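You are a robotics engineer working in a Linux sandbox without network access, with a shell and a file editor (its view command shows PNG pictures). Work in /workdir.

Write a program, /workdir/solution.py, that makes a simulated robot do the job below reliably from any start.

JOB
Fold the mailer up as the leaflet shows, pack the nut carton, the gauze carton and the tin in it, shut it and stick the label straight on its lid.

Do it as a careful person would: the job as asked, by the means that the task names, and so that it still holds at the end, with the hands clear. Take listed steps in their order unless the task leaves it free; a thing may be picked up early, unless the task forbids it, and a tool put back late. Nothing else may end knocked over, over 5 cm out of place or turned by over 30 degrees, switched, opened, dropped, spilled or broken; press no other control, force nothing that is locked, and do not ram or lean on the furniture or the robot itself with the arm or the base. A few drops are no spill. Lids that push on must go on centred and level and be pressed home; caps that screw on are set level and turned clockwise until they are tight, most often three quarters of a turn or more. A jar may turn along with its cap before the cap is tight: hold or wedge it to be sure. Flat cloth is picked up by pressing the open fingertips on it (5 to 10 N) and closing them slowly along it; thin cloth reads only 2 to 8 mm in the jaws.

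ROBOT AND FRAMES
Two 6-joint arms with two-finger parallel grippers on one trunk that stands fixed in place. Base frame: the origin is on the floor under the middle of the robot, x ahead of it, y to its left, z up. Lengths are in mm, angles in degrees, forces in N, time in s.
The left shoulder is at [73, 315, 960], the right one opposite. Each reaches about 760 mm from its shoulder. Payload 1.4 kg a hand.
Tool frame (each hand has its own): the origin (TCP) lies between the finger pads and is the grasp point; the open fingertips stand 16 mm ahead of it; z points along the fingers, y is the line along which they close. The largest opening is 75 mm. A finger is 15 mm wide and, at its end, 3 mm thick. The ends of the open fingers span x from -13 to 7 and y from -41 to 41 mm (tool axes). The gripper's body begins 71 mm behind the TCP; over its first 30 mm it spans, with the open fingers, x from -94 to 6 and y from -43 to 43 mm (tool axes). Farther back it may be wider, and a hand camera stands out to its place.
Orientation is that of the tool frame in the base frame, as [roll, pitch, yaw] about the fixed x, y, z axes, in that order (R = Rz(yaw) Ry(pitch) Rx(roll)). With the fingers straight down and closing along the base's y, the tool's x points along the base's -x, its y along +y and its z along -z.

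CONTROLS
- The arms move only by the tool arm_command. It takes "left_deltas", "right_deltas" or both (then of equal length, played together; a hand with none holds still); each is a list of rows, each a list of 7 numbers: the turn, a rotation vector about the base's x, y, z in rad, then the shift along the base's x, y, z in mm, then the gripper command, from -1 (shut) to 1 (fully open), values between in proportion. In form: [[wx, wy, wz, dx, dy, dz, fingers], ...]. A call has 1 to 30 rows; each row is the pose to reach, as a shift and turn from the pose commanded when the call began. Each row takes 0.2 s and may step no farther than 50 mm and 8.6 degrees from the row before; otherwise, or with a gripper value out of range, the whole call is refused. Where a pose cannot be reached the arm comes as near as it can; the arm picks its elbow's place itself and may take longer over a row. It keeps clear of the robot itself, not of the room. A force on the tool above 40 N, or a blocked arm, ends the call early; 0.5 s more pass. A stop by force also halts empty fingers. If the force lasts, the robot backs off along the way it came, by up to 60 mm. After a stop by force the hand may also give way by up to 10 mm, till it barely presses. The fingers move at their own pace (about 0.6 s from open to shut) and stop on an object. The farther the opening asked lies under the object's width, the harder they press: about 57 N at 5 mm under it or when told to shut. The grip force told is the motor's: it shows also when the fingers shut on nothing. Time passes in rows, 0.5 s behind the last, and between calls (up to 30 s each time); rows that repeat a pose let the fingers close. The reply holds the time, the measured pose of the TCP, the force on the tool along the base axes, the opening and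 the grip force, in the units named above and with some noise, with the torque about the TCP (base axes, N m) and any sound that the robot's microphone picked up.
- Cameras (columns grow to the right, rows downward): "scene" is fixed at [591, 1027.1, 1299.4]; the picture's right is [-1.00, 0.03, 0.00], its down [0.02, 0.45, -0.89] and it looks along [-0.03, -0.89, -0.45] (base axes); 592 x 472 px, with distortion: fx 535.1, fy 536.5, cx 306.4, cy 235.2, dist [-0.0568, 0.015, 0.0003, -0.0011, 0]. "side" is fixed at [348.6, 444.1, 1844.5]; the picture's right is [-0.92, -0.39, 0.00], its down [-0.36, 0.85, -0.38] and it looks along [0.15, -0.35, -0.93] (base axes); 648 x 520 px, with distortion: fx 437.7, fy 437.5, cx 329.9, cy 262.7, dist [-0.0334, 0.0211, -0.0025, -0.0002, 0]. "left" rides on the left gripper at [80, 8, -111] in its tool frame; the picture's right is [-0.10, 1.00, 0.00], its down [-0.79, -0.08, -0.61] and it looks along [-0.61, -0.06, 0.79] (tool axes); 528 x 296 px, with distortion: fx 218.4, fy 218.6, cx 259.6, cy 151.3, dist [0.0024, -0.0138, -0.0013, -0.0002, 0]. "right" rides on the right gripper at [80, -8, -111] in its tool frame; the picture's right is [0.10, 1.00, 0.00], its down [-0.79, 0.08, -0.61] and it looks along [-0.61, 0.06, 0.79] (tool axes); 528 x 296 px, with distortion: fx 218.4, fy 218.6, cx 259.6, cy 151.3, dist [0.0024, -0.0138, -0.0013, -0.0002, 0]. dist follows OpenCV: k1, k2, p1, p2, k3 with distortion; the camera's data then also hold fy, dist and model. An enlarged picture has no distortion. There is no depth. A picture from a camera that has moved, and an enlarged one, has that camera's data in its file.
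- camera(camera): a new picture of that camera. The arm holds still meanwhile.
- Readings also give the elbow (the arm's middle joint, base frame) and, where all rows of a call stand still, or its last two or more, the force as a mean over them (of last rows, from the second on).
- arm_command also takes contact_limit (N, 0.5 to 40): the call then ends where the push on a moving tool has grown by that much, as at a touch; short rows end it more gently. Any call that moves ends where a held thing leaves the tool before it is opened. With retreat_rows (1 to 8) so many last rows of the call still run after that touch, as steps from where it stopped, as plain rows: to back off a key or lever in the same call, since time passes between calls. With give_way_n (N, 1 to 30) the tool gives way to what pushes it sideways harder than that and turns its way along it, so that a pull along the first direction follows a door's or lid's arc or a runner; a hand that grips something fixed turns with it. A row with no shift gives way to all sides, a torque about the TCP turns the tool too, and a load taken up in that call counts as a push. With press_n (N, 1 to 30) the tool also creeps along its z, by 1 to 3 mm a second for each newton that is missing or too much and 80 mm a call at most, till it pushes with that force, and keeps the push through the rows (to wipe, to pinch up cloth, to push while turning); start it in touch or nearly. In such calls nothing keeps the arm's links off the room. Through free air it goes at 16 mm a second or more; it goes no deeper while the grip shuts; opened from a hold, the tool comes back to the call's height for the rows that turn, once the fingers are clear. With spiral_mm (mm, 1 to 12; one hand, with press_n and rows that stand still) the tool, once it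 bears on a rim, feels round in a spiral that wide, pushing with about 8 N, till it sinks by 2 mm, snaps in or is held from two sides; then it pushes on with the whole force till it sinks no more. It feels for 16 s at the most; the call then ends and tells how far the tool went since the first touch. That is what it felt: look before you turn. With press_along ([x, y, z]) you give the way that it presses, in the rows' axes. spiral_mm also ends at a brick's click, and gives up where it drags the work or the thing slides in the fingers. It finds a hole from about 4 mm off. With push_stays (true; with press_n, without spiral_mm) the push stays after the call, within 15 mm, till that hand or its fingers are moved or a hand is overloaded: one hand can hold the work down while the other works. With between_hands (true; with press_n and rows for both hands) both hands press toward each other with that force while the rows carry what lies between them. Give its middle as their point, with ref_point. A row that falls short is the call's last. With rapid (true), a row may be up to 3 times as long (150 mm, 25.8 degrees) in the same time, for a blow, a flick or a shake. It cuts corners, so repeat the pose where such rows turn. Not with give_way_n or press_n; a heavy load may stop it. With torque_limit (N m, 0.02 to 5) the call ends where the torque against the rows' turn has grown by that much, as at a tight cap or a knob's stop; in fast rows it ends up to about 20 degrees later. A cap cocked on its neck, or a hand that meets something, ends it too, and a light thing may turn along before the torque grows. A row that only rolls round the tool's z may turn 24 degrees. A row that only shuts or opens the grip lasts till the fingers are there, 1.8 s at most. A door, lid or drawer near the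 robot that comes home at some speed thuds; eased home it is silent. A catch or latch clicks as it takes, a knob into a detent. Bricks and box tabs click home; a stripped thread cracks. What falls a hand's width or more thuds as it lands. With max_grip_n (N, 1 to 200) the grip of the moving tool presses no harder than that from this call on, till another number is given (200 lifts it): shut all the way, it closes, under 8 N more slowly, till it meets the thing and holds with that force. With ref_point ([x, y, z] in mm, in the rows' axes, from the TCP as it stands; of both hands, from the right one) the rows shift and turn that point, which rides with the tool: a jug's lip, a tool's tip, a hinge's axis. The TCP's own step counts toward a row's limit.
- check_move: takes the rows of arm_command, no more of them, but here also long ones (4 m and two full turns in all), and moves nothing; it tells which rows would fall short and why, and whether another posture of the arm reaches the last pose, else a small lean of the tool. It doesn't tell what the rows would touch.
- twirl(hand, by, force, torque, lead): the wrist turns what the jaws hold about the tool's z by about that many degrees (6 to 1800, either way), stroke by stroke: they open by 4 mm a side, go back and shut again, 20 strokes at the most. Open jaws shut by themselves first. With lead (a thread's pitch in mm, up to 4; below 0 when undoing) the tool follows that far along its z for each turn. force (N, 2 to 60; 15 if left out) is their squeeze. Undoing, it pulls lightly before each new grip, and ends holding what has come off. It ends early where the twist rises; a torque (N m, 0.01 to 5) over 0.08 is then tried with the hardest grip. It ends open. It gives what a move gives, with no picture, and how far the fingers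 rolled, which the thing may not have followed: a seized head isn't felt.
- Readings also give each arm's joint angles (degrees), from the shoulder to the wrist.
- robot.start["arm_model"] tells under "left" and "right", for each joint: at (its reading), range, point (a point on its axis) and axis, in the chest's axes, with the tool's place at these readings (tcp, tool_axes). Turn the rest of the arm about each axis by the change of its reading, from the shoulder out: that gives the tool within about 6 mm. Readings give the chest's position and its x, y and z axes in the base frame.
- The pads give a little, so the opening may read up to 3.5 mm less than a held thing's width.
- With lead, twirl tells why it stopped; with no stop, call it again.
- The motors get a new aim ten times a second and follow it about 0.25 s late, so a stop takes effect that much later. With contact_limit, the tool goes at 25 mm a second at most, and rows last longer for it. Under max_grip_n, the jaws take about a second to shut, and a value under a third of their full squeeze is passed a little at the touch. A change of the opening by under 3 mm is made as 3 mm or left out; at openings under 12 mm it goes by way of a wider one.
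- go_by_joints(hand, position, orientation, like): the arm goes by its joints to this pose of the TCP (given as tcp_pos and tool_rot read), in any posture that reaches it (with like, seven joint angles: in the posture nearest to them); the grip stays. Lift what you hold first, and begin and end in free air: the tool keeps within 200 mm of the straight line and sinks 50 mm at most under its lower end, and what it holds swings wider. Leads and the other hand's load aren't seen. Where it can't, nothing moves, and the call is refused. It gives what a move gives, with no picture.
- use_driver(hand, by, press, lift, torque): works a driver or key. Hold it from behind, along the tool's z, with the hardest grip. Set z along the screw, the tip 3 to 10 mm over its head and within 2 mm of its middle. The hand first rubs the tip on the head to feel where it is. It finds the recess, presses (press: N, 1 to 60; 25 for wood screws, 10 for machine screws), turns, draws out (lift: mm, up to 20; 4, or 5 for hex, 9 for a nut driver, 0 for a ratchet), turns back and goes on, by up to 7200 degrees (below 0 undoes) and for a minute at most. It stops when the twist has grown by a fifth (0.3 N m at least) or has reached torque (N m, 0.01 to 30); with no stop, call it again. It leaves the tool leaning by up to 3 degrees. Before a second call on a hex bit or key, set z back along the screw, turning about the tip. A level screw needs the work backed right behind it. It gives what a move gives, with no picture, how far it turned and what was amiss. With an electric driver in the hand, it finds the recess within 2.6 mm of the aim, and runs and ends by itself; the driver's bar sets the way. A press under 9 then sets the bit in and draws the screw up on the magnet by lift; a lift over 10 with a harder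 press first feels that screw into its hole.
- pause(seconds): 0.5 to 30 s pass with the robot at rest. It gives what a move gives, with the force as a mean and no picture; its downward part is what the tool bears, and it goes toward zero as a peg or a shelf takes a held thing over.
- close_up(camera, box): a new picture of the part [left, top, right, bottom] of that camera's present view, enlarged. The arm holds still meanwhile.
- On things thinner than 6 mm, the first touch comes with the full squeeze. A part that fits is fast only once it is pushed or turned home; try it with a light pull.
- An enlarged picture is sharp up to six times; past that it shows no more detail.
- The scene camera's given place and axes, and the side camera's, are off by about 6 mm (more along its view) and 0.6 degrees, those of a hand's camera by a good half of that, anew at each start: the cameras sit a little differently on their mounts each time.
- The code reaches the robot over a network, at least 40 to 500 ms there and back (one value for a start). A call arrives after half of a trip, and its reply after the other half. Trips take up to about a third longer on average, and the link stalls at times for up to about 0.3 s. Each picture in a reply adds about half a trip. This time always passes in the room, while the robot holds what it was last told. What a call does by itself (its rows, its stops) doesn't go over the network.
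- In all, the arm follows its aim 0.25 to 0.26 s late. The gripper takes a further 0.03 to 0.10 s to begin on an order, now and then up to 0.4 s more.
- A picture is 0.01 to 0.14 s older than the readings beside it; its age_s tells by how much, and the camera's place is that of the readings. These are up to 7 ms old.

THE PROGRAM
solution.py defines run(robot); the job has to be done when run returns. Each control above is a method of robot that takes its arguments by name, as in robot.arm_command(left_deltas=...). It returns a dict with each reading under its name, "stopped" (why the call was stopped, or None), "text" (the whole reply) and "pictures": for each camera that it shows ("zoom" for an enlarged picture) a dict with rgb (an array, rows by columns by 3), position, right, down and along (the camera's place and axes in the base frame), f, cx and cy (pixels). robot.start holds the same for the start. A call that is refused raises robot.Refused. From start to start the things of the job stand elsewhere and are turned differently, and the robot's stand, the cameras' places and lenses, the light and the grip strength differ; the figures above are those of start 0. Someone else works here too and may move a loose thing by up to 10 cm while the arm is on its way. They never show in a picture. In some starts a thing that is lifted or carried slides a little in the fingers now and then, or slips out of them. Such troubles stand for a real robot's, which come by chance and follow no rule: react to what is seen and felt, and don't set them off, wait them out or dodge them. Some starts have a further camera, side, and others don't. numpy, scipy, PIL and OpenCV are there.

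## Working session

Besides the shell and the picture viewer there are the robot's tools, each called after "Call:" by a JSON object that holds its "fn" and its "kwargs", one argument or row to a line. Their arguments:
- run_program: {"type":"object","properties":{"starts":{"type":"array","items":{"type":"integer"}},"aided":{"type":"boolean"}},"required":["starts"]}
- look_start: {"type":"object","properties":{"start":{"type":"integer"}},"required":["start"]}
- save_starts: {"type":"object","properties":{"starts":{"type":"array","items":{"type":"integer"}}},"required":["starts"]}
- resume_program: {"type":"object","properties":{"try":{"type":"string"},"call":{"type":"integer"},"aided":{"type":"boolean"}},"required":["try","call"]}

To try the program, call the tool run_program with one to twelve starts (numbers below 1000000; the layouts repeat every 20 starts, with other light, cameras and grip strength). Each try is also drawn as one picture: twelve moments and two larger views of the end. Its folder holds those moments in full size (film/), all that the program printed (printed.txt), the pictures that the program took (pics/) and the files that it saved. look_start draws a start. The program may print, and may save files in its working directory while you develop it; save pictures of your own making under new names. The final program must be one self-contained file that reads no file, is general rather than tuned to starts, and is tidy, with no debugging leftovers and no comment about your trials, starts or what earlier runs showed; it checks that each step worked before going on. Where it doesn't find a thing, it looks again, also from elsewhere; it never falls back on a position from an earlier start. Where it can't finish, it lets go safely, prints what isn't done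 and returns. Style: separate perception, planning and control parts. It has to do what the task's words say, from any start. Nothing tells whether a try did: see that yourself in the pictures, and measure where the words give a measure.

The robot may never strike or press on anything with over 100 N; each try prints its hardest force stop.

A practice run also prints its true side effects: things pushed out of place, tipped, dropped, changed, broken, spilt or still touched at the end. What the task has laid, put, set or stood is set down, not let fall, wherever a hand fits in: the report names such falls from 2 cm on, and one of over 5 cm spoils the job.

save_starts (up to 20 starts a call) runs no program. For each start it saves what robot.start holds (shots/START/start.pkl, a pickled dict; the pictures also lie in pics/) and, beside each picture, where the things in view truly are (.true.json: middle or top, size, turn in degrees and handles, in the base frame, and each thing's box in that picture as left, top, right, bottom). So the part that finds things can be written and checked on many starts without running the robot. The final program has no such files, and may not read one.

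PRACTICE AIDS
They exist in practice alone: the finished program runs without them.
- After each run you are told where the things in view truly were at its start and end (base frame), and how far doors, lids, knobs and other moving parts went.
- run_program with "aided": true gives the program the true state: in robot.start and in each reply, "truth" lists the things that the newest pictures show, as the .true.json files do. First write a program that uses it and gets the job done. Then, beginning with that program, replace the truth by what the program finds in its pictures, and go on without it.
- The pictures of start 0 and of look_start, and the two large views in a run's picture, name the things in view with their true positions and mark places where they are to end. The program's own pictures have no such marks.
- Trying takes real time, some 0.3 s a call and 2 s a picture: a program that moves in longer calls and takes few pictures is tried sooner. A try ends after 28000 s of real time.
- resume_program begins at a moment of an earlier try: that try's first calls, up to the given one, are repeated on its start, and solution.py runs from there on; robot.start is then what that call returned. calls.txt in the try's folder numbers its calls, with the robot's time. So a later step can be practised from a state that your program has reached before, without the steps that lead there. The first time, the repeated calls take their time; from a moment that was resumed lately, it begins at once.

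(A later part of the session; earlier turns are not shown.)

```bash
cd /workdir && cat src/geo.py src/model.py src/dev.py; cat mk.sh fk.sh hd.sh film.sh; cat /tmp/sub.py /tmp/o.py
```

```text
from functools import lru_cache, partial
from heapq import heappop, heappush
from itertools import count, product

import cv2
import numpy as np
from scipy.optimize import nnls
from scipy.spatial import ConvexHull
from scipy.spatial.transform import Rotation

TABLE = 740.0
UP = np.array([0.0, 0.0, 1.0])


def vec(*v):
    return np.array(v, float)


def unit(v):
    v = np.asarray(v, float)
    return v / np.linalg.norm(v)


def rot(axis, degrees):
    return cv2.Rodrigues(unit(axis) * np.radians(degrees))[0]


def rot_of(rotvec):
    return cv2.Rodrigues(np.asarray(rotvec, float))[0]


def rotvec_of(R):
    return Rotation.from_matrix(R).as_rotvec()


def frame(R=None, p=None):
    T = np.eye(4)
    if R is not None:
        T[:3, :3] = R
    if p is not None:
        T[:3, 3] = p
    return T


def about(pivot, axis, degrees):
    R = rot(axis, degrees)
    return frame(R, pivot - R @ pivot)


def inverse(T):
    return frame(T[:3, :3].T, -T[:3, :3].T @ T[:3, 3])


def apply(T, points):
    return np.asarray(points, float) @ T[:3, :3].T + T[:3, 3]


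def flat_frame(x, y, yaw, z=TABLE):
    return frame(rot(UP, yaw), (x, y, z))


def yaw_of(T):
    return np.degrees(np.arctan2(T[1, 0], T[0, 0]))


def wrap(a, period=360.0):
    return (a + period / 2) % period - period / 2


def blend(A, B, s):
    return frame(rot_of(s * rotvec_of(B[:3, :3] @ A[:3, :3].T)) @ A[:3, :3], (1 - s) * A[:3, 3] + s * B[:3, 3])


def apart(A, B):
    """Distance (mm) and angle (degrees) between two poses."""
    return (np.linalg.norm(A[:3, 3] - B[:3, 3]),
            np.degrees(np.linalg.norm(rotvec_of(B[:3, :3] @ A[:3, :3].T))))


def aim(z, x):
    """Tool orientation with the fingers along z and the camera's side towards x."""
    z = unit(z)
    y = unit(np.cross(z, x))
    return np.column_stack([np.cross(y, z), y, z])


BASE = {'left': vec(60, 300, 960), 'right': vec(60, -300, 960)}
SIDE = {'left': 1.0, 'right': -1.0}
LIMITS = np.array([[-148, 173], [-88, 118], [2, 175], [-88, 88], [2, 178], [-118, 118]], float)
UPPER, FORE, FORE_BEND, WRIST = 264.0, np.hypot(245, 60), np.arctan2(60, 245), 74.0
WRIST_IN_TOOL = vec(-44, 0, -166.3)


def joints_for(hand, T):
    """Joint angles (degrees) that put the tool at T, or None out of reach."""
    w = apply(T, WRIST_IN_TOOL) - BASE[hand]
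    swing = np.arctan2(w[1], w[0])
    c, s = np.cos(swing), np.sin(swing)
    R = np.array([[c, s, 0], [-s, c, 0], [0, 0, 1]]) @ T[:3, :3]
    pitch = np.arctan2(-R[2, 2], R[0, 2])
    yaw = np.arcsin(np.clip(R[1, 2], -1, 1))
    roll = np.arctan2(R[1, 0], R[1, 1])
    r = np.hypot(w[0], w[1]) - 20 - WRIST * np.cos(pitch)
    z = w[2] + WRIST * np.sin(pitch)
    bend = (r * r + z * z - UPPER ** 2 - FORE ** 2) / (2 * UPPER * FORE)
    if abs(bend) > 1:
        return None
    bend = np.arccos(bend)
    q2 = np.arctan2(r, z) - np.arctan2(FORE * np.sin(bend), UPPER + FORE * np.cos(bend))
    q3 = bend + FORE_BEND
    q4 = pitch - q2 - (q3 - np.pi / 2)
    k = SIDE[hand]
    return np.degrees([-k * swing, q2, q3, q4, np.pi / 2 + k * yaw, -k * roll])


def link_frames(hand, q):
    """Frames after each of the six joints, then the tool's."""
    k = SIDE[hand]
    steps = [(BASE[hand], UP, -k * q[0]), ((20, 0, 0), (0, 1, 0), q[1]), ((0, 0, UPPER), (0, 1, 0), q[2] - 90),
             ((245, 0, 60), (0, 1, 0), q[3]), ((WRIST, 0, 0), UP, k * (q[4] - 90)), ((0, 0, 0), (1, 0, 0), -k * q[5])]
    T, out = np.eye(4), []
    for p, axis, angle in steps:
        T = T @ frame(rot(axis, angle), p)
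        out.append(T)
    return out + [T @ frame(rot((0, 1, 0), 90), (166.3, 0, -44))]


CARD = 3.0


def _mirrored(half):
    return half + [(-x, y) for x, y in half[::-1]]


def _panels():
    """name: (parent, point on the crease, direction in which the panel leaves it, outline, indices of creased edges)."""
    ear = [(85, 56.8), (129.7, 56.8), (133.6, 60.7), (133.6, 106.2), (108.9, 120.3), (85, 122)]
    panels = {
        'base': (None, (0, 0), (1, 0), _mirrored([(88.3, -54.1), (88.3, 54.1)]), (0, 1, 2, 3)),
        'front': ('base', (0, -54.1), (0, -1), _mirrored([(1e-3, -113), (5.4, -114.5), (9.4, -118.5), (10.9, -123.9),
                                                          (85, -123.9), (85, -54.1)]), (4, 5, 6)),
        'back': ('base', (0, 54.1), (0, 1), _mirrored([(85, 54.1), (85, 125.2)]), (0, 1, 2, 3)),
        'lid': ('back', (0, 125.2), (0, 1), _mirrored([(77, 125.2), (77, 229)]), (0, 1, 2, 3)),
        'tuck': ('lid', (0, 229), (0, 1), _mirrored([(71.9, 229), (71.9, 270.6), (70.3, 278.6), (65.5, 286),
                                                     (58.4, 290.7), (50.2, 292.4)]), (11,)),
    }
    for tag, k in (('L', -1), ('R', 1)):
        sided = {
            'front_ear': ('front', 85, [(x, -y) for x, y in ear], (5,)),
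            'back_ear': ('back', 85, ear, (5,)),
            'outer': ('base', 88.3, [(88.3, -55), (159.2, -55), (159.2, 55), (88.3, 55)], (1, 3)),
            'top': ('outer' + tag, 159.2, [(159.2, -51), (166.1, -51), (166.1, 51), (159.2, 51)], (1, 3)),
            'inner': ('top' + tag, 166.1, [(166.1, -51), (233, -47.9), (233, -38.5), (235.8, -37), (235.8, -19),
                                           (233, -17.5), (233, 17.5), (235.8, 19), (235.8, 37), (233, 38.5),
                                           (233, 47.9), (166.1, 51)], (11,)),
            'wing': ('lid', 77, [(77, 126.8), (86.5, 128), (96.8, 131.7), (107.2, 137.7), (117.3, 146.3),
                                 (127.5, 157.2), (137.7, 170.3), (137.7, 199.7), (77, 221.3)], (8,)),
        }
        for name, (parent, x0, outline, creased) in sided.items():
            panels[name + tag] = (parent, (k * x0, 0), (k, 0), [(k * x, y) for x, y in outline], creased)
    return panels


PANELS = _panels()
CREASES = [name for name in PANELS if name != 'base']


def resting_edge(folds, tag):
    """How far out on this side the mailer touches the table."""
    return 90.0 if folds.get('outer' + tag, 0.0) > 10 else 236.0


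def panel_frames(base, folds):
    """For each panel, the frame that takes its points in the flat blank to where they are. Beside the creases'
    angles, folds may hold the tilt by which the whole mailer has rocked back on its back crease, its roll to one
    side (to the right if positive), and another place (x, y, yaw) for it."""
    if 'place' in folds:
        base = flat_frame(*folds['place'])
    roll = folds.get('roll', 0.0)
    if roll:
        base = base @ about(vec(np.sign(roll) * resting_edge(folds, 'LR'[int(roll > 0)]), 0, 0), (0, 1, 0), roll)
    frames = {'base': base @ about(vec(*PANELS['back'][1], CARD / 2), (-1, 0, 0), folds.get('tilt', 0.0))}
    for name in CREASES:
        parent, point, out = PANELS[name][:3]
        frames[name] = frames[parent] @ about(vec(*point, CARD / 2), (out[1], -out[0], 0), folds.get(name, 0.0))
    return frames


def crease_line(frames, crease):
    """A point on a crease, and the axis about which its panel folds up."""
    F, (_, point, out) = frames[crease], PANELS[crease][:3]
    return apply(F, (*point, CARD / 2)), F[:3, :3] @ (out[1], -out[0], 0)


BOARD, ITEM_HEIGHT = 10.0, 17.0
ITEMS = {'gauze carton': (52, 44), 'tin': (48, 48), 'nut carton': (42, 72)}


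def _block(x0, x1, y0, y1, z0, z1):
    return np.array([(x, y, z) for x in (x0, x1) for y in (y0, y1) for z in (z0, z1)], float)


def hand_solids(hand, gap):
    """Convex pieces of a gripper (corner points, tool frame): fingers first, then body and camera."""
    sections = [(16, -3.5, 2), (-9, -21, 5.5), (-35, -45, 16), (-49, -62, 22), (-62, -93, 22)]
    solids = []
    for k in (-1, 1):
        rings = [[(x, k * (gap / 2 + y), z) for x in (back, 6.5) for y in (0, thick)] for z, back, thick in sections]
        solids += [np.array(a + b, float) for a, b in zip(rings, rings[1:])]
    wide = max(43, gap / 2 + 22)
    y = 8 * SIDE[hand]
    return solids + [_block(-94, 6.5, -wide, wide, -71, -60), _block(-88, 4, -43, 43, -90, -71),
                     _block(-94, -12, -32, 32, -200, -90), _block(-12, 80, y - 6, y + 6, -128, -116),
                     _block(74, 106, y - 13, y + 13, -138, -105)]


ARM_SOLIDS = [(1, _block(-35, 35, -38, 38, -35, 300)), (2, _block(-35, 280, -38, 38, 20, 95)),
              (3, _block(-30, 105, -35, 35, -30, 100))]


def hand_camera_mount(hand):
    return MOUNTS[hand]


MOUNTS = {}


class View:
    """A picture with its camera; pose takes camera axes (right, down, along) to the base frame."""

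    def __init__(self, picture, camera=None, postures=None):
        self.rgb, self.camera, self.postures = picture['rgb'], camera, postures
        u, _, vt = np.linalg.svd(np.column_stack([picture['right'], picture['down'], picture['along']]))
        self.pose = self.given = frame(u @ vt, picture['position'])
        if camera in BASE:
            self.mount = hand_camera_mount(camera)
        self.f = vec(picture['f'], picture.get('fy', picture['f']))
        self.centre = vec(picture['cx'], picture['cy'])
        self.dist = np.array(picture.get('dist', np.zeros(5)), float)
        self.size = vec(self.rgb.shape[1], self.rgb.shape[0])
        self.mask = np.zeros(self.rgb.shape[:2], np.uint8)
        log = np.log(cv2.GaussianBlur(self.rgb.astype(np.float32), (0, 0), 0.7) + 40)
        red = np.exp(log[..., 0])
        level = cv2.GaussianBlur(cv2.dilate(red, np.ones((9, 9))), (0, 0), 2)
        tint = cv2.GaussianBlur(log[..., 0] - log[..., 2], (0, 0), 0.7)
        self.slope_x, self.slope_y = (np.dstack([cv2.Sobel(red, -1, *d, scale=1 / 8) / level,
                                                 cv2.Sobel(tint, -1, *d, scale=1 / 8)]) for d in ((1, 0), (0, 1)))
        self.card = np.clip((tint - 0.15) / 0.1, 0, 1)

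    def project(self, points, pose=None):
        c = apply(inverse(self.pose if pose is None else pose), points)
        n = np.clip(c[..., :2] / np.maximum(c[..., 2:], 5.0), -20, 20)
        x, y = n[..., 0], n[..., 1]
        r2 = np.minimum(x * x + y * y, 2.2)
        k1, k2, p1, p2 = self.dist[:4]
        xs, ys = np.clip(x, -1.5, 1.5), np.clip(y, -1.5, 1.5)
        bent = np.stack([2 * p1 * xs * ys + p2 * (r2 + 2 * xs * xs), p1 * (r2 + 2 * ys * ys) + 2 * p2 * xs * ys], -1)
        return (n * (1 + k1 * r2 + k2 * r2 * r2)[..., None] + bent) * self.f + self.centre

    def rays(self, pixels):
        K = np.array([[self.f[0], 0, self.centre[0]], [0, self.f[1], self.centre[1]], [0, 0, 1]])
        n = cv2.undistortPoints(np.asarray(pixels, float).reshape(-1, 1, 2), K, self.dist)[:, 0]
        return np.column_stack([n, np.ones(len(n))]) @ self.pose[:3, :3].T

    def on_level(self, pixels, z):
        d = self.rays(pixels)
        return self.pose[:3, 3] + d * ((z - self.pose[2, 3]) / np.minimum(d[:, 2], -1e-3))[:, None]

    def inside(self, pixels, border=2):
        return ((pixels >= border) & (pixels <= self.size - 1 - border)).all(-1)


def sample(image, pixels):
    p = np.asarray(pixels, np.float32)
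    flat = p.reshape(-1, p.shape[-2] if p.ndim > 2 else 1, 2)
    out = cv2.remap(image, flat[..., 0], flat[..., 1], cv2.INTER_LINEAR, borderMode=cv2.BORDER_REPLICATE)
    return out.reshape(p.shape[:-1] + image.shape[2:])


# ---- development helpers (not in the final program)
import pickle, base64, zlib, time
np.set_printoptions(suppress=True, precision=1, linewidth=200)
SHORT={'front wall':'front','back wall':'back','lid':'lid','tuck flap':'tuck'}
for _s,_t in (('left','L'),('right','R')):
    for _a,_b in (('front ear','front_ear'),('back ear','back_ear'),('outer wall','outer'),('wall top','top'),('inner wall','inner'),('lid wing','wing')): SHORT[_s+' '+_a]=_b+_t
def abbr(n): return n.replace('front_ear','fe').replace('back_ear','be').replace('outer','o').replace('inner','i').replace('wing','w').replace('top','t').replace('front','F').replace('back','B')
class DevRig(Rig):
    told={};known={};shots=[];truth={};fresh={};log=[];ncall=0
    def after_call(s):
        Rig.after_call(s)
        for l in s.reply['text'].split('\n'):
            if l and not l.startswith(('left_','right_','time','chest')) and 'allow a turn' not in l and 'so far' not in l: print('   !',l.replace('approached as far as the arm can','').replace('; the commanded pose is now the measured one','')[:130]);DevRig.ncall+=1;assert s.ncall<16,'too many warnings'
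        s.note(s.reply)
        with open('log.pkl','ab') as f: pickle.dump({h:(s.joints(h),joints_for(h,s.aimed[h]),s.heading[h],s.force(h),s.reply[h+'_torque'],s.push[h]) for h in HANDS if h not in s.adrift},f)
    def note(s,r):
        DevRig.fresh={}
        for t in r.get('truth',[]):
            s.truth[t['name']]=t
            if 'now' in t: DevRig.fresh[SHORT[t['name'][7:]]]=DevRig.known[SHORT[t['name'][7:]]]=t['now']
    def say(s,tag,hands=HANDS):
        Mi=inverse(s.world.ground);t=f"{tag:8s}"
        for h in hands:
            part=foremost(s.goal[h][:3,:3],-UP,s.gap[h]);p=apply(Mi@s.tool(h),part);c=apply(Mi@s.goal[h],part)
            t+=f" {h[0]}{p} e{c-p} F{(Mi[:3,:3]@s.force(h)).round()}"
        m=s.truth.get('mailer')
        if m: t+=f" M{apply(Mi,m['centre']).round()} {wrap(m['yaw']-s.world.x[5]):.0f} {m['tilt']} "+' '.join(f'{abbr(n)}={a:.0f}' for n,a in s.fresh.items() if abs(a-s.told.get(n,0))>1.5);s.told.update({n:a for n,a in s.fresh.items() if abs(a-s.told.get(n,0))>1.5})
        print(' '.join(t.split()).replace('[ ','['))
    def keep(s,v,overlay=False,tag=''):
        im=v.rgb.copy()
        if overlay:
            _,px,_,_,seen=s.world.edges_in(v,s.world.panels())
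            for p in px[seen]: cv2.circle(im,(int(round(p[0])),int(round(p[1]))),1,(255,0,0),-1)
        k=min(400/im.shape[1],300/im.shape[0]);im=cv2.resize(im,None,fx=k,fy=k,interpolation=cv2.INTER_AREA)
        o=np.zeros((300,400,3),np.uint8);o[:im.shape[0],:im.shape[1]]=im[:300,:400];cv2.putText(o,f'{len(s.shots)} {tag}',(3,14),0,.5,(255,255,0));s.shots.append(o)
        ims=s.shots[(len(s.shots)-1)//16*16:];ims=ims+[o*0]*(-len(ims)%4)
        cv2.imwrite(f'mont{(len(s.shots)-1)//16}.jpg',np.vstack([np.hstack(ims[i:i+4]) for i in range(0,len(ims),4)])[...,::-1])
    def snap(s,cam='scene',at=(0,0,60),w=200,tag=''):
        if cam in HANDS: v=s.picture(cam)
        else:
            c=apply(s.world.ground,at);R=s.cameras[cam].pose[:3,:3]
            v=s.picture(cam,[c+w*(R[:,0]+.75*R[:,1])*k for k in (-1,1)])
        s.keep(v,tag=tag);s.record([v],tag);return v
    def record(s,views,tag):
        d=dict(tag=tag,x=s.world.x.copy(),cov=s.world.cov.astype(float),fresh=dict(s.fresh),mailer=s.truth.get('mailer'),mounts=MOUNTS,
          views=[dict(camera=v.camera,post={h:(p.q,p.heading,p.gap) for h,p in v.postures.items()},pic=dict(rgb=cv2.imencode('.png',v.rgb)[1],right=v.given[:3,0],down=v.given[:3,1],along=v.given[:3,2],position=v.given[:3,3],f=v.f[0],fy=v.f[1],cx=v.centre[0],cy=v.centre[1],dist=v.dist)) for v in views])
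        with open('views.pkl','ab') as f: pickle.dump(d,f)
    def checkpoint(s,name,extra=None):
        s.reply=s.robot.pause(seconds=0.5);s.note(s.reply)
        d={k:getattr(s,k) for k in s.__dict__ if k not in ('robot','world','reply','cameras','wait')}
        cams={n:dict(rgb=v.rgb.shape,right=v.given[:3,0],down=v.given[:3,1],along=v.given[:3,2],position=v.given[:3,3],f=v.f[0],fy=v.f[1],cx=v.centre[0],cy=v.centre[1],dist=v.dist) for n,v in s.cameras.items()}
        pickle.dump(dict(rig=d,world=s.world.__dict__,cams=cams,mounts=MOUNTS,extra=extra),open(f'ck_{name}_{s.reply["time_s"]}.pkl','wb'))
def restore(robot,blob):
    d=pickle.loads(zlib.decompress(base64.b64decode(blob)))
    w=World();w.__dict__.update(d['world']);MOUNTS.update(d['mounts'])
    r=DevRig.__new__(DevRig);r.__dict__.update(d['rig']);r.robot=robot;r.world=w;r.reply=robot.start;r.note(robot.start)
    r.cameras={n:View(dict(c,rgb=np.zeros(c['rgb'],np.uint8)),n,r.postures()) for n,c in d['cams'].items()}
    r.extra=d['extra'];r.__dict__.setdefault('adrift',set())
    return w,r
def at(w,p,R,tip=TIP): return w.ground@frame(R,np.asarray(p,float)-R@tip)
class DevJob(Job):
    off=vec(4,0)
    def trace(s,tag,hand): s.rig.say(tag,[hand])
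    def pair(s,hand,*a):
        t=time.time();work,hold=Job.pair(s,hand,*a);G=inverse(s.world.ground)
        A,B,C=G@work[2].pose,G@hold[-1].pose,G@work[-6].pose
        print(f'plan {time.time()-t:.0f}s work z',A[:3,2],'x',A[:3,0],'->',C[:3,2],C[:3,0],'hold',apply(B,TIP).round(),'z',B[:3,2],'x',B[:3,0]);return work,hold
    def plan(s,hand,stroke,*a):
        t=time.time();work=Job.plan(s,hand,stroke,*a);G=inverse(s.world.ground)
        print(f'plan {time.time()-t:.0f}s',*[f'z{(G@g.pose)[:3,2]} x{(G@g.pose)[:3,0]} g{g.gap:.0f}' for g in (work[1],work[-min(len(work)-1,6)])]);return work
    def see(s,views):
        r,w=s.rig,s.world;m=r.truth['mailer'];stale=''.join(' ?'+abbr(k) for k in CREASES if k not in r.fresh)
        got=dict(r.fresh)
        r.record(views,'look');r.say('look',[])
        d=54.1*(1-np.cos(np.radians(m['tilt'])))*rot(UP,m['yaw'])[:2,1]
        w.x[[0,1,5]]=*(m['centre'][:2]+s.off-d),m['yaw'];w.may_have_slid(1,1)
        for k in CREASES: w.expect(k,None,max(2,w.doubt(k)))
        for k,v in dict(got,tilt=m['tilt']).items(): w.expect(k,v,1)
        w.observe(views);print('   saw',w.x[[0,1,5]],' '.join(f'{abbr(n)}={a:.0f}' for n,a in w.folds.items() if abs(a)>1.5))
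        r.keep(views[0],True)
_choose=Planner.choose
def _why(s,hand,options,path,arms=np.zeros((0,3)),**k):
    try: return _choose(s,hand,options,path,arms,**k)
    except Failed as e:
        if isinstance(path,list):
            print('  ',e,len(path));k=int(str(e).split()[-4])
            for st in path[max(0,k-1):k+1]:
                A=inverse(s.world.ground)@_why(s,hand,options,st,arms)[1][0].pose;print('   alone z',A[:3,2],'x',A[:3,0],apply(A,TIP))
            raise
        rows=[];E=np.zeros((0,3));rooms={}
        for o in [options[i] for i in s.random.permutation(len(options))[:400]]:
            row=[]
            for g in path(*o[1:]):
                q=joints_for(hand,g.pose);key=str((g.folds,g.touch))
                if key not in rooms: rooms[key]=s.room(g.folds,g.touch)
                row.append([-99,0,0,0] if q is None else [s.joint_room(hand,q,g.push),s.clearance(hand,q,g.gap,E,E),s.clearance(hand,q,g.gap,rooms[key],E),s.clearance(hand,q,g.gap,E,arms)])
            if not row: continue
            row=np.array(row);rows.append((np.minimum(row.min(0),0)[[0,2,3]].sum(),row,path(*o[1:])))
        for sc,row,gs in sorted(rows,key=lambda r:-r[0])[:2]:
            g=gs[row[:,0].argmin()];A=inverse(s.world.ground)@g.pose
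            print('  why',hand,'z',A[:3,2],'x',A[:3,0],'[joint,self,room,arms]',row.min(0).round(),'at',row.argmin(0),'of',len(row),'q',joints_for(hand,g.pose))
            g=gs[row[:,2].argmin()];d={n:hand_shape(hand,round(g.gap)).distances(g.pose,s.mailer_cloud(g.folds,[n]))-HAND_MARGINS for n in PANELS if n not in g.touch}
            print('     gap',round(g.gap),{n:(int(v.argmin()),round(v.min())) for n,v in d.items() if v.min()<2})
        raise
Planner.choose=_why

def guarded(f):
    def g(robot):
        import traceback
        try: f(robot)
        except Exception as e: print('EXC',repr(e),[(t.name,t.lineno) for t in traceback.extract_tb(e.__traceback__)][1:])
    return g
def load(f):
    o=[];f=open(f,'rb')
    while 1:
        try:o.append(pickle.load(f))
        except EOFError: return o
def reload(d):
    MOUNTS.update(d['mounts']);w=World();w.x,w.cov=d['x'].copy(),d['cov'].copy()
    vs=[View(dict(v['pic'],rgb=cv2.imdecode(v['pic']['rgb'],1)),v['camera'],{h:Posture(h,*p) for h,p in v['post'].items()}) for v in d['views']]
    for v in vs: v.pose=w.camera_pose(v);v.mask=w.robot_mask(v)
    return w,vs
def sheet(ims,name='/tmp/m.jpg',cols=3,size=(528,296)):
    ims=[cv2.resize(i,size,interpolation=cv2.INTER_AREA) for i in ims];ims+=[ims[0]*0]*(-len(ims)%cols)
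    cv2.imwrite(name,np.vstack([np.hstack(ims[i:i+cols]) for i in range(0,len(ims),cols)])[...,::-1])
#!/bin/bash
# usage: mk.sh [run_dir checkpoint] < experiment   -> solution.py ; prints the call number to resume from
cd /workdir
cat src/geo.py src/model.py src/world.py $(ls src/see.py src/plan.py 2>/dev/null) src/ctl.py $(ls src/job.py 2>/dev/null) src/dev.py > lib.py
cp lib.py solution.py
if [ -n "$1" ]; then python3 - "$1" "$2" <<'PY'
import sys,glob,zlib,base64
d=glob.glob(f'runs/{sys.argv[1]}*')[0]
f=sorted(glob.glob(f'{d}/ck_{sys.argv[2]}_*.pkl'))[0];t=float(f.split('_')[-1][:-4])
L=[l.split() for l in open(d+'/calls.txt') if 'pause' in l]
print('resume',d.split('/')[1],'call',min(L,key=lambda l:abs(float(l[1])-t))[:2],t)
open('solution.py','a').write(f"\nCK='{base64.b64encode(zlib.compress(open(f,'rb').read())).decode()}'\n")
PY
fi
cat >> solution.py
#!/bin/bash
cd /workdir; OMP_NUM_THREADS=1 python3 fake.py 2>&1 | grep -v '^ *[~^]' | awk '/^  File/{f=$0;getline;l=$0;next} {if(l!=""){print f;print l;l=""} print}'
#!/bin/bash
# the part of the newest run's prints that the tool reply cuts off
f=$(ls -d /workdir/runs/* | tail -1)/printed.txt; head -c -2400 $f
#!/bin/bash
cd /workdir; python3 - $1 <<'P'
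from lib import *
import glob,sys
fs=sorted(glob.glob(f'runs/{sys.argv[1]}*/film/*'))
sheet([cv2.imread(f)[...,::-1] for f in fs[:12]],cols=4,size=(400,300))
P
def sub(f,a,b):
    f='/workdir/src/'+f+'.py';s=open(f).read();assert s.count(a)==1,(f,a[:40],s.count(a));open(f,'w').write(s.replace(a,b))
def put(f,name,text):
    """replace the def/class `name` (top level or method) by text; append if absent"""
    import re
    f='/workdir/src/'+f+'.py';s=open(f).read();m=re.search(r'^( *)(def|class) '+name+r'\b',s,re.M);text=text.strip('\n')
    if not m: s=s.rstrip('\n')+('\n\n' if text.startswith(' ') else '\n\n\n')+text+'\n'
    else:
        e=re.compile(r'\n+(?= {0,%d}\S)'%len(m.group(1))).search(s,m.end());end=e.start() if e else len(s.rstrip('\n'))
        s=s[:m.start()]+text+s[end:] if text else s[:m.start()].rstrip('\n')+s[end:]
    open(f,'w').write(s)
from lib import *
import glob
exec(open('/tmp/f.py').read())
def offline(run,ck,place=None,**folds):
    d=pickle.load(open(glob.glob(f'runs/{run}*/ck_{ck}_*')[0],'rb'));w=World();w.__dict__.update(d['world']);MOUNTS.update(d['mounts'])
    if place: w.x[[0,1,5]]=place
    for k,v in folds.items(): w.expect(k,v)
    class J: world=w;planner=Planner(w)
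    return w,J
```

```bash
cd /workdir && cat src/world.py; cat fake.py; cat /tmp/f.py
```

```text
HANDS = ('left', 'right')
TIP = vec(1.5, 0, 16)
TIP_CORNER = vec(6.0, 0, 15.7)
LINK_MASSES = ((1, 1.47, (0, 0, 130)), (2, 0.98, (120, 0, 54)), (3, 0.47, (60, 0, 55)), (4, 0.4, (0, 0, 0)),
               (5, 0.7, (70, 0, 0)))
MID_JOINTS = vec(35, 40, 85, 35, 90, 0)
STIFFNESS = vec(80, 80, 80, 10, 10, 10)


def small_move(p):
    """Pose from a rotation vector in degrees and a shift."""
    return frame(rot_of(np.radians(p[:3])), p[3:6])


def joint_axes(hand, frames):
    k = SIDE[hand]
    return np.array([-k * frames[0][:3, 2], frames[1][:3, 1], frames[2][:3, 1], frames[3][:3, 1],
                     k * frames[4][:3, 2], -k * frames[5][:3, 0]])


def joint_levers(hand, frames, point):
    """How a point that rides on the tool moves with each joint (mm per radian)."""
    return np.cross(joint_axes(hand, frames), point - np.array([F[:3, 3] for F in frames[:6]]))


def strain(hand, q, push):
    """How far (degrees) the soft joints' aims have to lie beyond them for the fingertips to push with this force."""
    frames = link_frames(hand, q)
    return np.degrees(joint_levers(hand, frames, apply(frames[6], TIP)) @ push / 1000 / STIFFNESS)


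def weight_torques(hand, q):
    frames, torque = link_frames(hand, q), np.zeros(6)
    for link, mass, centre in LINK_MASSES:
        torque[:link + 1] -= 9.81e-3 * mass * joint_levers(hand, frames, apply(frames[link], centre))[:link + 1, 2]
    return torque


class Posture:
    """What one arm reads: joint angles, the way each joint last moved, and the opening."""

    def __init__(self, hand, q, heading, gap):
        self.hand, self.q, self.heading, self.gap = hand, np.array(q, float), np.array(heading, float), gap
        self.weight = weight_torques(hand, self.q)

    def true_frames(self, p):
        """Link frames under the arm errors p: zero, gain, sag and play of the joints, the foot's seat, the wrist."""
        q = self.q + p[0:6] + p[6:12] * (self.q - MID_JOINTS) / 100 + p[12:18] * self.weight - p[18:24] * self.heading
        foot = frame(p=BASE[self.hand])
        seat = foot @ small_move(p[24:30]) @ inverse(foot)
        frames = [seat @ F for F in link_frames(self.hand, q)]
        stretch = p[36] * frames[1][:3, 2] + p[37] * frames[2][:3, 0] + p[38] * frames[3][:3, 0] + \
            p[39] * frames[2][:3, 1] + frames[6][:3, :3] @ p[40:43]
        frames[6][:3, 3] += stretch
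        return frames


ARM_MEAN = np.r_[np.zeros(12), 0, .03, .2, .3, .2, 0, .18, .08, .05, .03, .12, .05, np.zeros(19)]
ARM_SPREAD = np.r_[1, 1, 1, 1.8, 1.8, 2.5, [1.0] * 6, 0, .08, .15, .4, .6, 0, [.06] * 6, .3, .3, .1, 1.5, 1.5, 1.5,
                   .4, .4, .4, 2.5, 2.5, 3.5, [.7] * 4, .3, .3, .5] + 1e-4


def _edge_samples():
    """Points along the cut edges: panel index, place in the flat blank, outward normal."""
    rows = []
    for index, (name, (_, _, _, outline, creased)) in enumerate(PANELS.items()):
        o = np.array(outline, float)
        turn = np.sign(cv2.contourArea(o.astype(np.float32), True))
        for i, (a, b) in enumerate(zip(o, np.roll(o, -1, 0))):
            length = np.linalg.norm(b - a)
            if i in creased or length < 5 or (name.startswith('inner') and i in (3, 7)):
                continue
            n, t = int(length / 5) + 1, (b - a) / length
            rows += [(index, *(a + (b - a) * (j + .5) / n), turn * t[1], -turn * t[0]) for j in range(n)]
    rows += [(0, k * x, j * y, k * n, 0) for k in (-1, 1) for j in (-1, 1) for y in (21, 26, 31, 36)
             for x, n in ((78.7, 1), (83.4, -1))]
    rows = np.array(rows)
    return rows[:, 0].astype(int), rows[:, 1:3], rows[:, 3:5]


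EDGE_PANEL, EDGE_POINT, EDGE_NORMAL = _edge_samples()
MAP_ORIGIN = vec(-340, -230)


def _outline_maps():
    """For each panel, the distance (mm, below zero within it) from its outline, on a millimetre grid."""
    maps = {}
    for name, panel in PANELS.items():
        mask = np.zeros((630, 680), np.uint8)
        cv2.fillPoly(mask, [np.round((np.array(panel[3]) - MAP_ORIGIN) * 16).astype(np.int32)], 1, shift=4)
        maps[name] = cv2.distanceTransform(1 - mask, cv2.DIST_L2, 5) - cv2.distanceTransform(mask, cv2.DIST_L2, 5)
    return maps


OUTLINE_MAPS = _outline_maps()


def off_outline(name, flat):
    cells = np.clip(np.round(flat[..., :2] - MAP_ORIGIN), 0, (679, 629)).astype(int)
    return OUTLINE_MAPS[name][cells[..., 1], cells[..., 0]]


def carried_by(crease):
    """The panels that turn with a crease."""
    out = [crease]
    for name in CREASES:
        if PANELS[name][0] in out:
            out.append(name)
    return out


CARRIES = np.array([[name in carried_by(crease) for name in PANELS] for crease in CREASES])
ANGLES = {'tilt': 3, **{name: 6 + i for i, name in enumerate(CREASES)}}


class World:
    """Running estimate (a Kalman filter) of the mailer's place and folds and of the errors of arms and cameras."""

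    def __init__(self):
        parts = [('place', np.zeros(6), [30, 30, .05, .02, .02, 10]), ('folds', np.zeros(16), np.full(16, .05))]
        parts += [(hand, ARM_MEAN, ARM_SPREAD) for hand in HANDS]
        parts += [(camera, np.zeros(6), [.6, .6, .6, 6, 6, 10]) for camera in ('scene', 'side')]
        self.at, n = {}, 0
        for name, mean, _ in parts:
            self.at[name] = np.arange(n, n + len(mean))
            n += len(mean)
        self.x = np.concatenate([p[1] for p in parts])
        self.cov = np.diag(np.concatenate([p[2] for p in parts]) ** 2.0)

    @property
    def base(self):
        x, y, z, _, roll, yaw = self.x[:6]
        return flat_frame(x, y, yaw, TABLE + z) @ small_move([0, roll, 0, 0, 0, 0])

    @property
    def ground(self):
        """The mailer's frame, laid flat on the table."""
        return flat_frame(self.x[0], self.x[1], self.x[5])

    @property
    def folds(self):
        return {name: self.x[index] for name, index in ANGLES.items()}

    def panels(self, **folds):
        return panel_frames(self.base, {**self.folds, **folds})

    def tool(self, posture):
        return posture.true_frames(self.x[self.at[posture.hand]])[-1]

    def _forget(self, index, value, spread):
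        self.cov[index, :] = self.cov[:, index] = 0
        self.cov[index, index] = spread ** 2
        if value is not None:
            self.x[index] = value

    def expect(self, crease, angle=None, spread=10.0):
        self._forget(ANGLES[crease], angle, spread)

    def doubt(self, crease):
        i = ANGLES[crease]
        return np.sqrt(self.cov[i, i])

    def may_have_slid(self, mm, degrees, to=None):
        if to is not None:
            self.x[[0, 1, 5]] = to[0, 3], to[1, 3], yaw_of(to)
        self.cov[[0, 1, 5], [0, 1, 5]] += vec(mm, mm, degrees) ** 2

    def camera_pose(self, view, p=None):
        p = self.x[self.at[view.camera]] if p is None else p
        if view.camera in HANDS:
            return view.postures[view.camera].true_frames(p)[-1] @ view.mount @ small_move(p[30:36])
        return view.given @ small_move(p)

    def _camera_slopes(self, view):
        """How the camera moves in its own axes with each of its error terms."""
        p = self.x[self.at[view.camera]]
        back = inverse(self.camera_pose(view, p))
        steps = [back @ self.camera_pose(view, p + 1e-3 * e) for e in np.eye(len(p))]
        return np.array([np.r_[np.degrees([D[2, 1], D[0, 2], D[1, 0]]), D[:3, 3]] for D in steps]).T / 1e-3

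    def robot_mask(self, view):
        """The pixels in which the robot's arms may stand."""
        mask = np.zeros(view.rgb.shape[:2], np.uint8)
        back = inverse(view.pose)
        for hand, posture in view.postures.items():
            frames = posture.true_frames(self.x[self.at[hand]])
            solids = [apply(frames[6], s) for s in hand_solids(hand, posture.gap)]
            if hand == view.camera:
                solids, slack = solids[:-2], 1.5
            else:
                solids += [apply(frames[link], s) for link, s in ARM_SOLIDS]
                slack = 4.0
            for solid in solids:
                depth = apply(back, solid)[:, 2]
                if depth.max() > 20:
                    hull = cv2.convexHull(np.round(view.project(solid)).astype(np.int32))
                    cv2.fillConvexPoly(mask, hull, 1)
                    cv2.polylines(mask, [hull], True, 1, 1 + int(2 * slack * view.f[0] / max(depth.mean(), 60)))
        return mask

    def edges_in(self, view, frames, which=slice(None)):
        """The edge samples on the faces turned to the camera: points, pixels, normals in the picture,
        width of the dark cut face in pixels, and whether nothing hides them."""
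        eye = view.pose[:3, 3]
        panel = EDGE_PANEL[which]
        F = np.array([frames[name] for name in PANELS])[panel]
        points = np.einsum('nij,nj->ni', F[:, :3, :2], EDGE_POINT[which]) + F[:, :3, 3]
        out = np.einsum('nij,nj->ni', F[:, :3, :2], EDGE_NORMAL[which])
        face = F[:, :3, 2]
        height = ((eye - points) * face).sum(1) - CARD / 2
        points = points + face * CARD * (height > 0)[:, None]
        face = face * np.sign(height)[:, None]
        pixels, ahead, beyond, under = view.project(np.array([points, points + np.cross(face, out), points + out,
                                                              points - CARD * face]))
        along = ahead - pixels
        normals = np.column_stack([along[:, 1], -along[:, 0]]) / (np.linalg.norm(along, axis=1)[:, None] + 1e-9)
        normals *= np.sign(((beyond - pixels) * normals).sum(1))[:, None]
        distance = np.linalg.norm(eye - points, axis=1)
        seen = view.inside(pixels, 4) & ((points - eye) @ view.pose[:3, 2] > 25) & (np.abs(height) > 0.08 * distance)
        seen &= sample(view.mask, pixels) == 0
        for index, name in enumerate(PANELS):
            back = inverse(frames[name])
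            p, e = apply(back, points), apply(back, eye)
            for level in (0.3, CARD - 0.3):
                t = (level - p[:, 2]) / (e[2] - p[:, 2] + 1e-9)
                hit = off_outline(name, p + t[:, None] * (e - p)) < 1.0
                seen &= ~(hit & (t * distance > 1.5) & (t < 1) & (panel != index))
        return points, pixels, normals, ((under - pixels) * normals).sum(1), seen

    def _slopes(self, view, frames, points, normals, panel):
        """How far each edge sample moves along its normal with the mailer's terms, and with the camera's pose."""
        here = view.project(points)
        pull = np.column_stack([((view.project(points + .01 * e) - here) * normals).sum(1) / .01 for e in np.eye(3)])
        degree = np.pi / 180
        turn = np.cross(points - self.base[:3, 3], pull) * degree
        pivot, axis = crease_line(frames, 'back')
        columns = [pull, -np.cross(points - pivot, pull) @ axis[:, None] * degree, turn @ self.ground[:3, 1:3]]
        for crease, carried in zip(CREASES, CARRIES):
            pivot, axis = crease_line(frames, crease)
            columns.append((np.cross(points - pivot, pull) @ axis * degree * carried[panel])[:, None])
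        R = view.pose[:3, :3]
        return np.hstack(columns), -np.hstack([np.cross(points - view.pose[:3, 3], pull) @ R * degree, pull @ R])

    def observe(self, views, rounds=7):
        """Fit the model's edges to the pictures. Returns, for each panel, how many samples were found of how many
        should have been seen."""
        n = len(self.x)
        wobble = np.concatenate([[.08] * 3 + [.35] * 3 if v.camera in HANDS else [.004] * 3 + [.05] * 3 for v in views])
        prior = np.zeros((n + len(wobble),) * 2)
        prior[:n, :n], prior[n:, n:] = self.cov, np.diag(wobble ** 2)
        start = np.r_[self.x, np.zeros(len(wobble))]
        state, cov, firm = start.copy(), prior, np.linalg.inv(prior)
        slopes = [self._camera_slopes(v) for v in views]
        for step in range(rounds):
            frames, batches = self.panels(), []
            counts = np.zeros((len(PANELS), 2), int)
            for k, view in enumerate(views):
                own = np.arange(n + 6 * k, n + 6 * k + 6)
                view.pose = self.camera_pose(view) @ small_move(state[own])
                if step % 3 == 0:
                    view.mask = self.robot_mask(view)
                points, pixels, normals, cut, seen = self.edges_in(view, frames)
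                if not seen.any():
                    continue
                J = np.zeros((seen.sum(), len(state)))
                J[:, :22], J[:, own] = self._slopes(view, frames, points[seen], normals[seen], EDGE_PANEL[seen])
                J[:, self.at[view.camera]] = J[:, own] @ slopes[k]
                scale = view.f[0] / np.linalg.norm(points[seen] - view.pose[:3, 3], axis=1)
                noise = np.hypot(0.45, 0.4 * scale)
                unsure = np.sqrt(((J @ (prior * 0.2 ** step + (cov if step else 0))) * J).sum(1))
                window = np.hypot(unsure, noise)
                offset, found = find_edges(view, pixels[seen], normals[seen], cut[seen], window)
                np.add.at(counts, EDGE_PANEL[seen], np.column_stack([found & (np.abs(offset) < 2 * noise), found | True]))
                batches.append((J[found], offset[found], noise[found], window[found]))
            if not batches:
                break
            J, offset, noise, window = (np.concatenate(b) for b in zip(*batches))
            change = np.zeros(len(state))
            for narrow in (2.0, 1.2, 0.8, 0.6):
                width = np.maximum(narrow * window, 1.5 * noise)
                weight = 1 / (1 + ((offset - J @ change) / width) ** 2) ** 2 / (noise ** 2 + (0.5 * window) ** 2)
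                cov = np.linalg.inv(firm + J.T @ (J * weight[:, None]))
                change = cov @ (J.T @ (weight * offset) - firm @ (state - start))
            state += change
            self.x = state[:n].copy()
        self.cov = (cov[:n, :n] + cov[:n, :n].T) / 2
        return dict(zip(PANELS, counts))

    def observe_fingertips(self, view):
        """Find the hand camera's seat from where its picture shows the fingertips. Returns how many it found."""
        hand = view.camera
        gap, terms = view.postures[hand].gap, self.at[hand][30:36]
        corners = [TIP_CORNER + (0, y, 0) for y in ([0] if gap < 2 else [-gap / 2 - 1, gap / 2 + 1])]
        found = 0
        for corner in corners:
            def pixel(p, point=corner):
                return view.project(point, view.mount @ small_move(p))
            here = pixel(self.x[terms])
            seen = find_fingertip(view, here, unit(here - pixel(self.x[terms], corner - (0, 0, 5))))
            if seen is None:
                continue
            H = np.zeros((2, len(self.x)))
            H[:, terms] = np.array([(pixel(self.x[terms] + .01 * e) - here) / .01 for e in np.eye(6)]).T
            S = H @ self.cov @ H.T + np.eye(2) * (view.f[0] / 800) ** 2
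            if (seen - here) @ np.linalg.solve(S, seen - here) < 20:
                gain = self.cov @ H.T @ np.linalg.inv(S)
                self.x, self.cov = self.x + gain @ (seen - here), self.cov - gain @ S @ gain.T
                found += 1
        return found


def find_fingertip(view, guess, ahead):
    """The end of the dark finger that points along `ahead` near the pixel `guess`, against a light ground."""
    step = view.f[0] / 146 / 5
    across = vec(ahead[1], -ahead[0])
    a, b = np.mgrid[-60:61, -60:61] * step
    patch = sample(view.rgb, guess + a[..., None] * ahead + b[..., None] * across).astype(np.float32).mean(2)
    patch = cv2.GaussianBlur(patch, (0, 0), 0.8)
    dark, light = np.percentile(patch, 3), np.percentile(patch, 60)
    count, labels = cv2.connectedComponents((patch < (dark + light) / 2).astype(np.uint8))
    roots = labels[0][labels[0] > 0]
    if light - dark < 30 or not len(roots):
        return None
    rows, columns = np.nonzero(labels == np.bincount(roots).argmax())
    end = rows > rows.max() - 8
    if rows.max() > 115 or np.ptp(columns[end]) > 35:
        return None
    return guess + ((rows.max() - 60) * ahead + (columns[end].mean() - 60) * across) * step


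def edge_strength(view, pixels, normals, cut, offsets):
    """How much the picture looks like a card edge at these offsets along each sample's normal."""
    at = pixels[:, None] + normals[:, None] * offsets[..., None]
    along = np.column_stack([normals[:, 1], -normals[:, 0]])[:, None] * 1.5
    slope = sum(sample(view.slope_x, at + k * along) * normals[:, None, :1] +
                sample(view.slope_y, at + k * along) * normals[:, None, 1:] for k in (-1, 0, 1)) / 3
    darker, greyer = -slope[..., 0], np.maximum(-slope[..., 1], 0)
    strength = np.where((cut > 0.8)[:, None], np.maximum(darker, 0), np.maximum(darker, -0.6 * darker) + greyer)
    return strength * (view.inside(at) & (sample(view.mask, at) == 0))


def find_edges(view, pixels, normals, cut, window):
    """For each sample, the offset of the likeliest edge within about three windows, and whether there is one."""
    reach = np.clip(3 * window, 2.5, 45)
    half = int(np.clip(reach.max(), 10, 45))
    offsets = reach[:, None] * np.linspace(-1, 1, 2 * half + 1)
    strength = edge_strength(view, pixels, normals, cut, offsets)
    card = sample(view.card, pixels[:, None] + normals[:, None] * (offsets - 2.5)[..., None])
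    peak = (strength[:, 1:-1] >= strength[:, :-2]) & (strength[:, 1:-1] > strength[:, 2:])
    peak &= (strength[:, :-2] > 0) & (strength[:, 2:] > 0) & (strength[:, 1:-1] > 0.018)
    merit = (np.tanh(strength / 0.08) * (0.15 + card) * np.exp(-1.5 * (offsets / reach[:, None]) ** 2))[:, 1:-1] * peak
    rows, best = np.arange(len(pixels)), merit.argmax(1) + 1
    a, b, c = strength[rows, best - 1], strength[rows, best], strength[rows, best + 1]
    shift = 0.5 * (a - c) / np.minimum(a - 2 * b + c, -1e-9)
    return offsets[rows, best] + np.clip(shift, -1, 1) * reach / half, merit.max(1) > 0
"""dry run of solution.py against a kinematic stand-in: catches code and planning errors.  python3 fake.py"""
import sys,time,numpy as np
import solution as S
from solution import *
class Fake:
    Refused=RuntimeError
    def __init__(s):
        d=pickle.loads(zlib.decompress(base64.b64decode(S.CK)));s.P=dict(d['rig']['aimed']);s.g=dict(d['rig']['gap']);s.cams=d['cams'];s.t=0;s.n=0;s.start=s.rep()
    def rep(s):
        r=dict(stopped=None,text='',time_s=round(s.t,1))
        for h in HANDS: r.update({h+'_tcp_pos':s.P[h][:3,3],h+'_tool_rot':Rotation.from_matrix(s.P[h][:3,:3]).as_euler('xyz',degrees=True),h+'_joint angles':np.insert(joints_for(h,s.P[h]),2,0),h+'_finger_gap':s.g[h],h+'_ft_force':[0,0,0],h+'_torque':[0,0,0],h+'_finger_force':0})
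        return r
    def arm_command(s,**k):
        s.n+=1
        for h in HANDS:
            if h+'_deltas' in k: d=k[h+'_deltas'][-1];n=len(k[h+'_deltas']);s.P[h]=frame(rot_of(d[:3])@s.P[h][:3,:3],s.P[h][:3,3]+d[3:6]);s.g[h]=(d[6]+1)*37.5
        s.t+=.2*n+.7;return s.rep()
    def pause(s,seconds): s.t+=seconds;return s.rep()
    def camera(s,camera,box=None): p=dict(s.cams[camera],rgb=np.zeros(s.cams[camera]['rgb'],np.uint8));return dict(pictures={camera:p,'zoom':p})
    close_up=camera
import os;os.makedirs('/tmp/fake',exist_ok=True);os.chdir('/tmp/fake');os.system('rm -f *')
DevJob.see=lambda s,*a,**k:None;DevRig.say=DevJob.trace=lambda *a,**k:None
Rig.met_nothing=lambda *a:False
f=Fake();t=time.time();S.run(f);print('calls',f.n,'sim',f.t,'cpu',time.time()-t)
def feas(j,hand,T,stages,every=2):
    G=j.world.ground[:3,:3];rooms={}
    for i,st in list(enumerate(stages))[::every]:
        ok=[(j.planner.rate(hand,st(R),np.zeros((0,3)),rooms),G.T@R) for _,R in T];ok=sorted([o for o in ok if o[0]<9],key=lambda o:o[0])
        if not ok: print(i,'none');continue
        good=[o[1] for o in ok if o[0]<.3] or [ok[0][1]];Z=np.array([R[:,2] for R in good]);az=np.array([np.degrees(np.arctan2(R[1,0],R[0,0])) for R in good])
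        print(i,len(ok),len(good),'z',Z.min(0)[:2],Z.max(0)[:2],'camaz',np.histogram(az,8,(-180,180))[0])
```

```bash
cd /workdir
python3 - <<'E'
exec(open('/tmp/o.py').read())
w,J=offline('063','box',(392,20,-88),front=88,back=88,lid=0,outerR=90,topR=80,innerR=99,outerL=90,topL=80,innerL=99)
print({k:round(v) for k,v in w.folds.items()})
room=J.planner.mailer_cloud()
for lean in range(14,42,4):
    row=[]
    for y in range(-24,17,4):
        d=[]
        for up in (0,24,60,90):
            P=w.ground@frame(p=(3+up)*UP)@reaching_in(lean,0,y)
            q=joints_for('left',P);fr=link_frames('left',q)
            d.append(min(hand_shape('left',50).distances(P,room).min(),*(part.distances(fr[l],room)[0] for l,part in ARM_SHAPES[1:])))
        row.append(round(min(d)))
    print(lean,row,round(J.planner.joint_room('left',q)))
E
```

```text
{'tilt': -1, 'front': 88, 'back': 88, 'lid': 0, 'tuck': -1, 'front_earL': 90, 'back_earL': 90, 'outerL': 90, 'topL': 80, 'innerL': 99, 'wingL': 0, 'front_earR': 90, 'back_earR': 101, 'outerR': 90, 'topR': 80, 'innerR': 99, 'wingR': 4}
14 [-12, -14, -16, -19, -22, -25, -28, -31, -34, -35, -34] 32
18 [-4, -7, -9, -10, -12, -15, -18, -21, -24, -27, -30] 37
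22 [5, 4, 1, -3, -5, -7, -10, -12, -15, -17, -20] 43
26 [2, 5, 5, 4, 4, 2, -2, -4, -7, -9, -12] 48
30 [-3, 0, 4, 7, 5, 5, 3, 3, 1, -3, -5] 53
34 [-6, -5, -2, 2, 5, 7, 6, 5, 4, 3, 2] 58
38 [-5, -5, -5, -2, -1, 3, 6, 8, 8, 5, 4] 58
```

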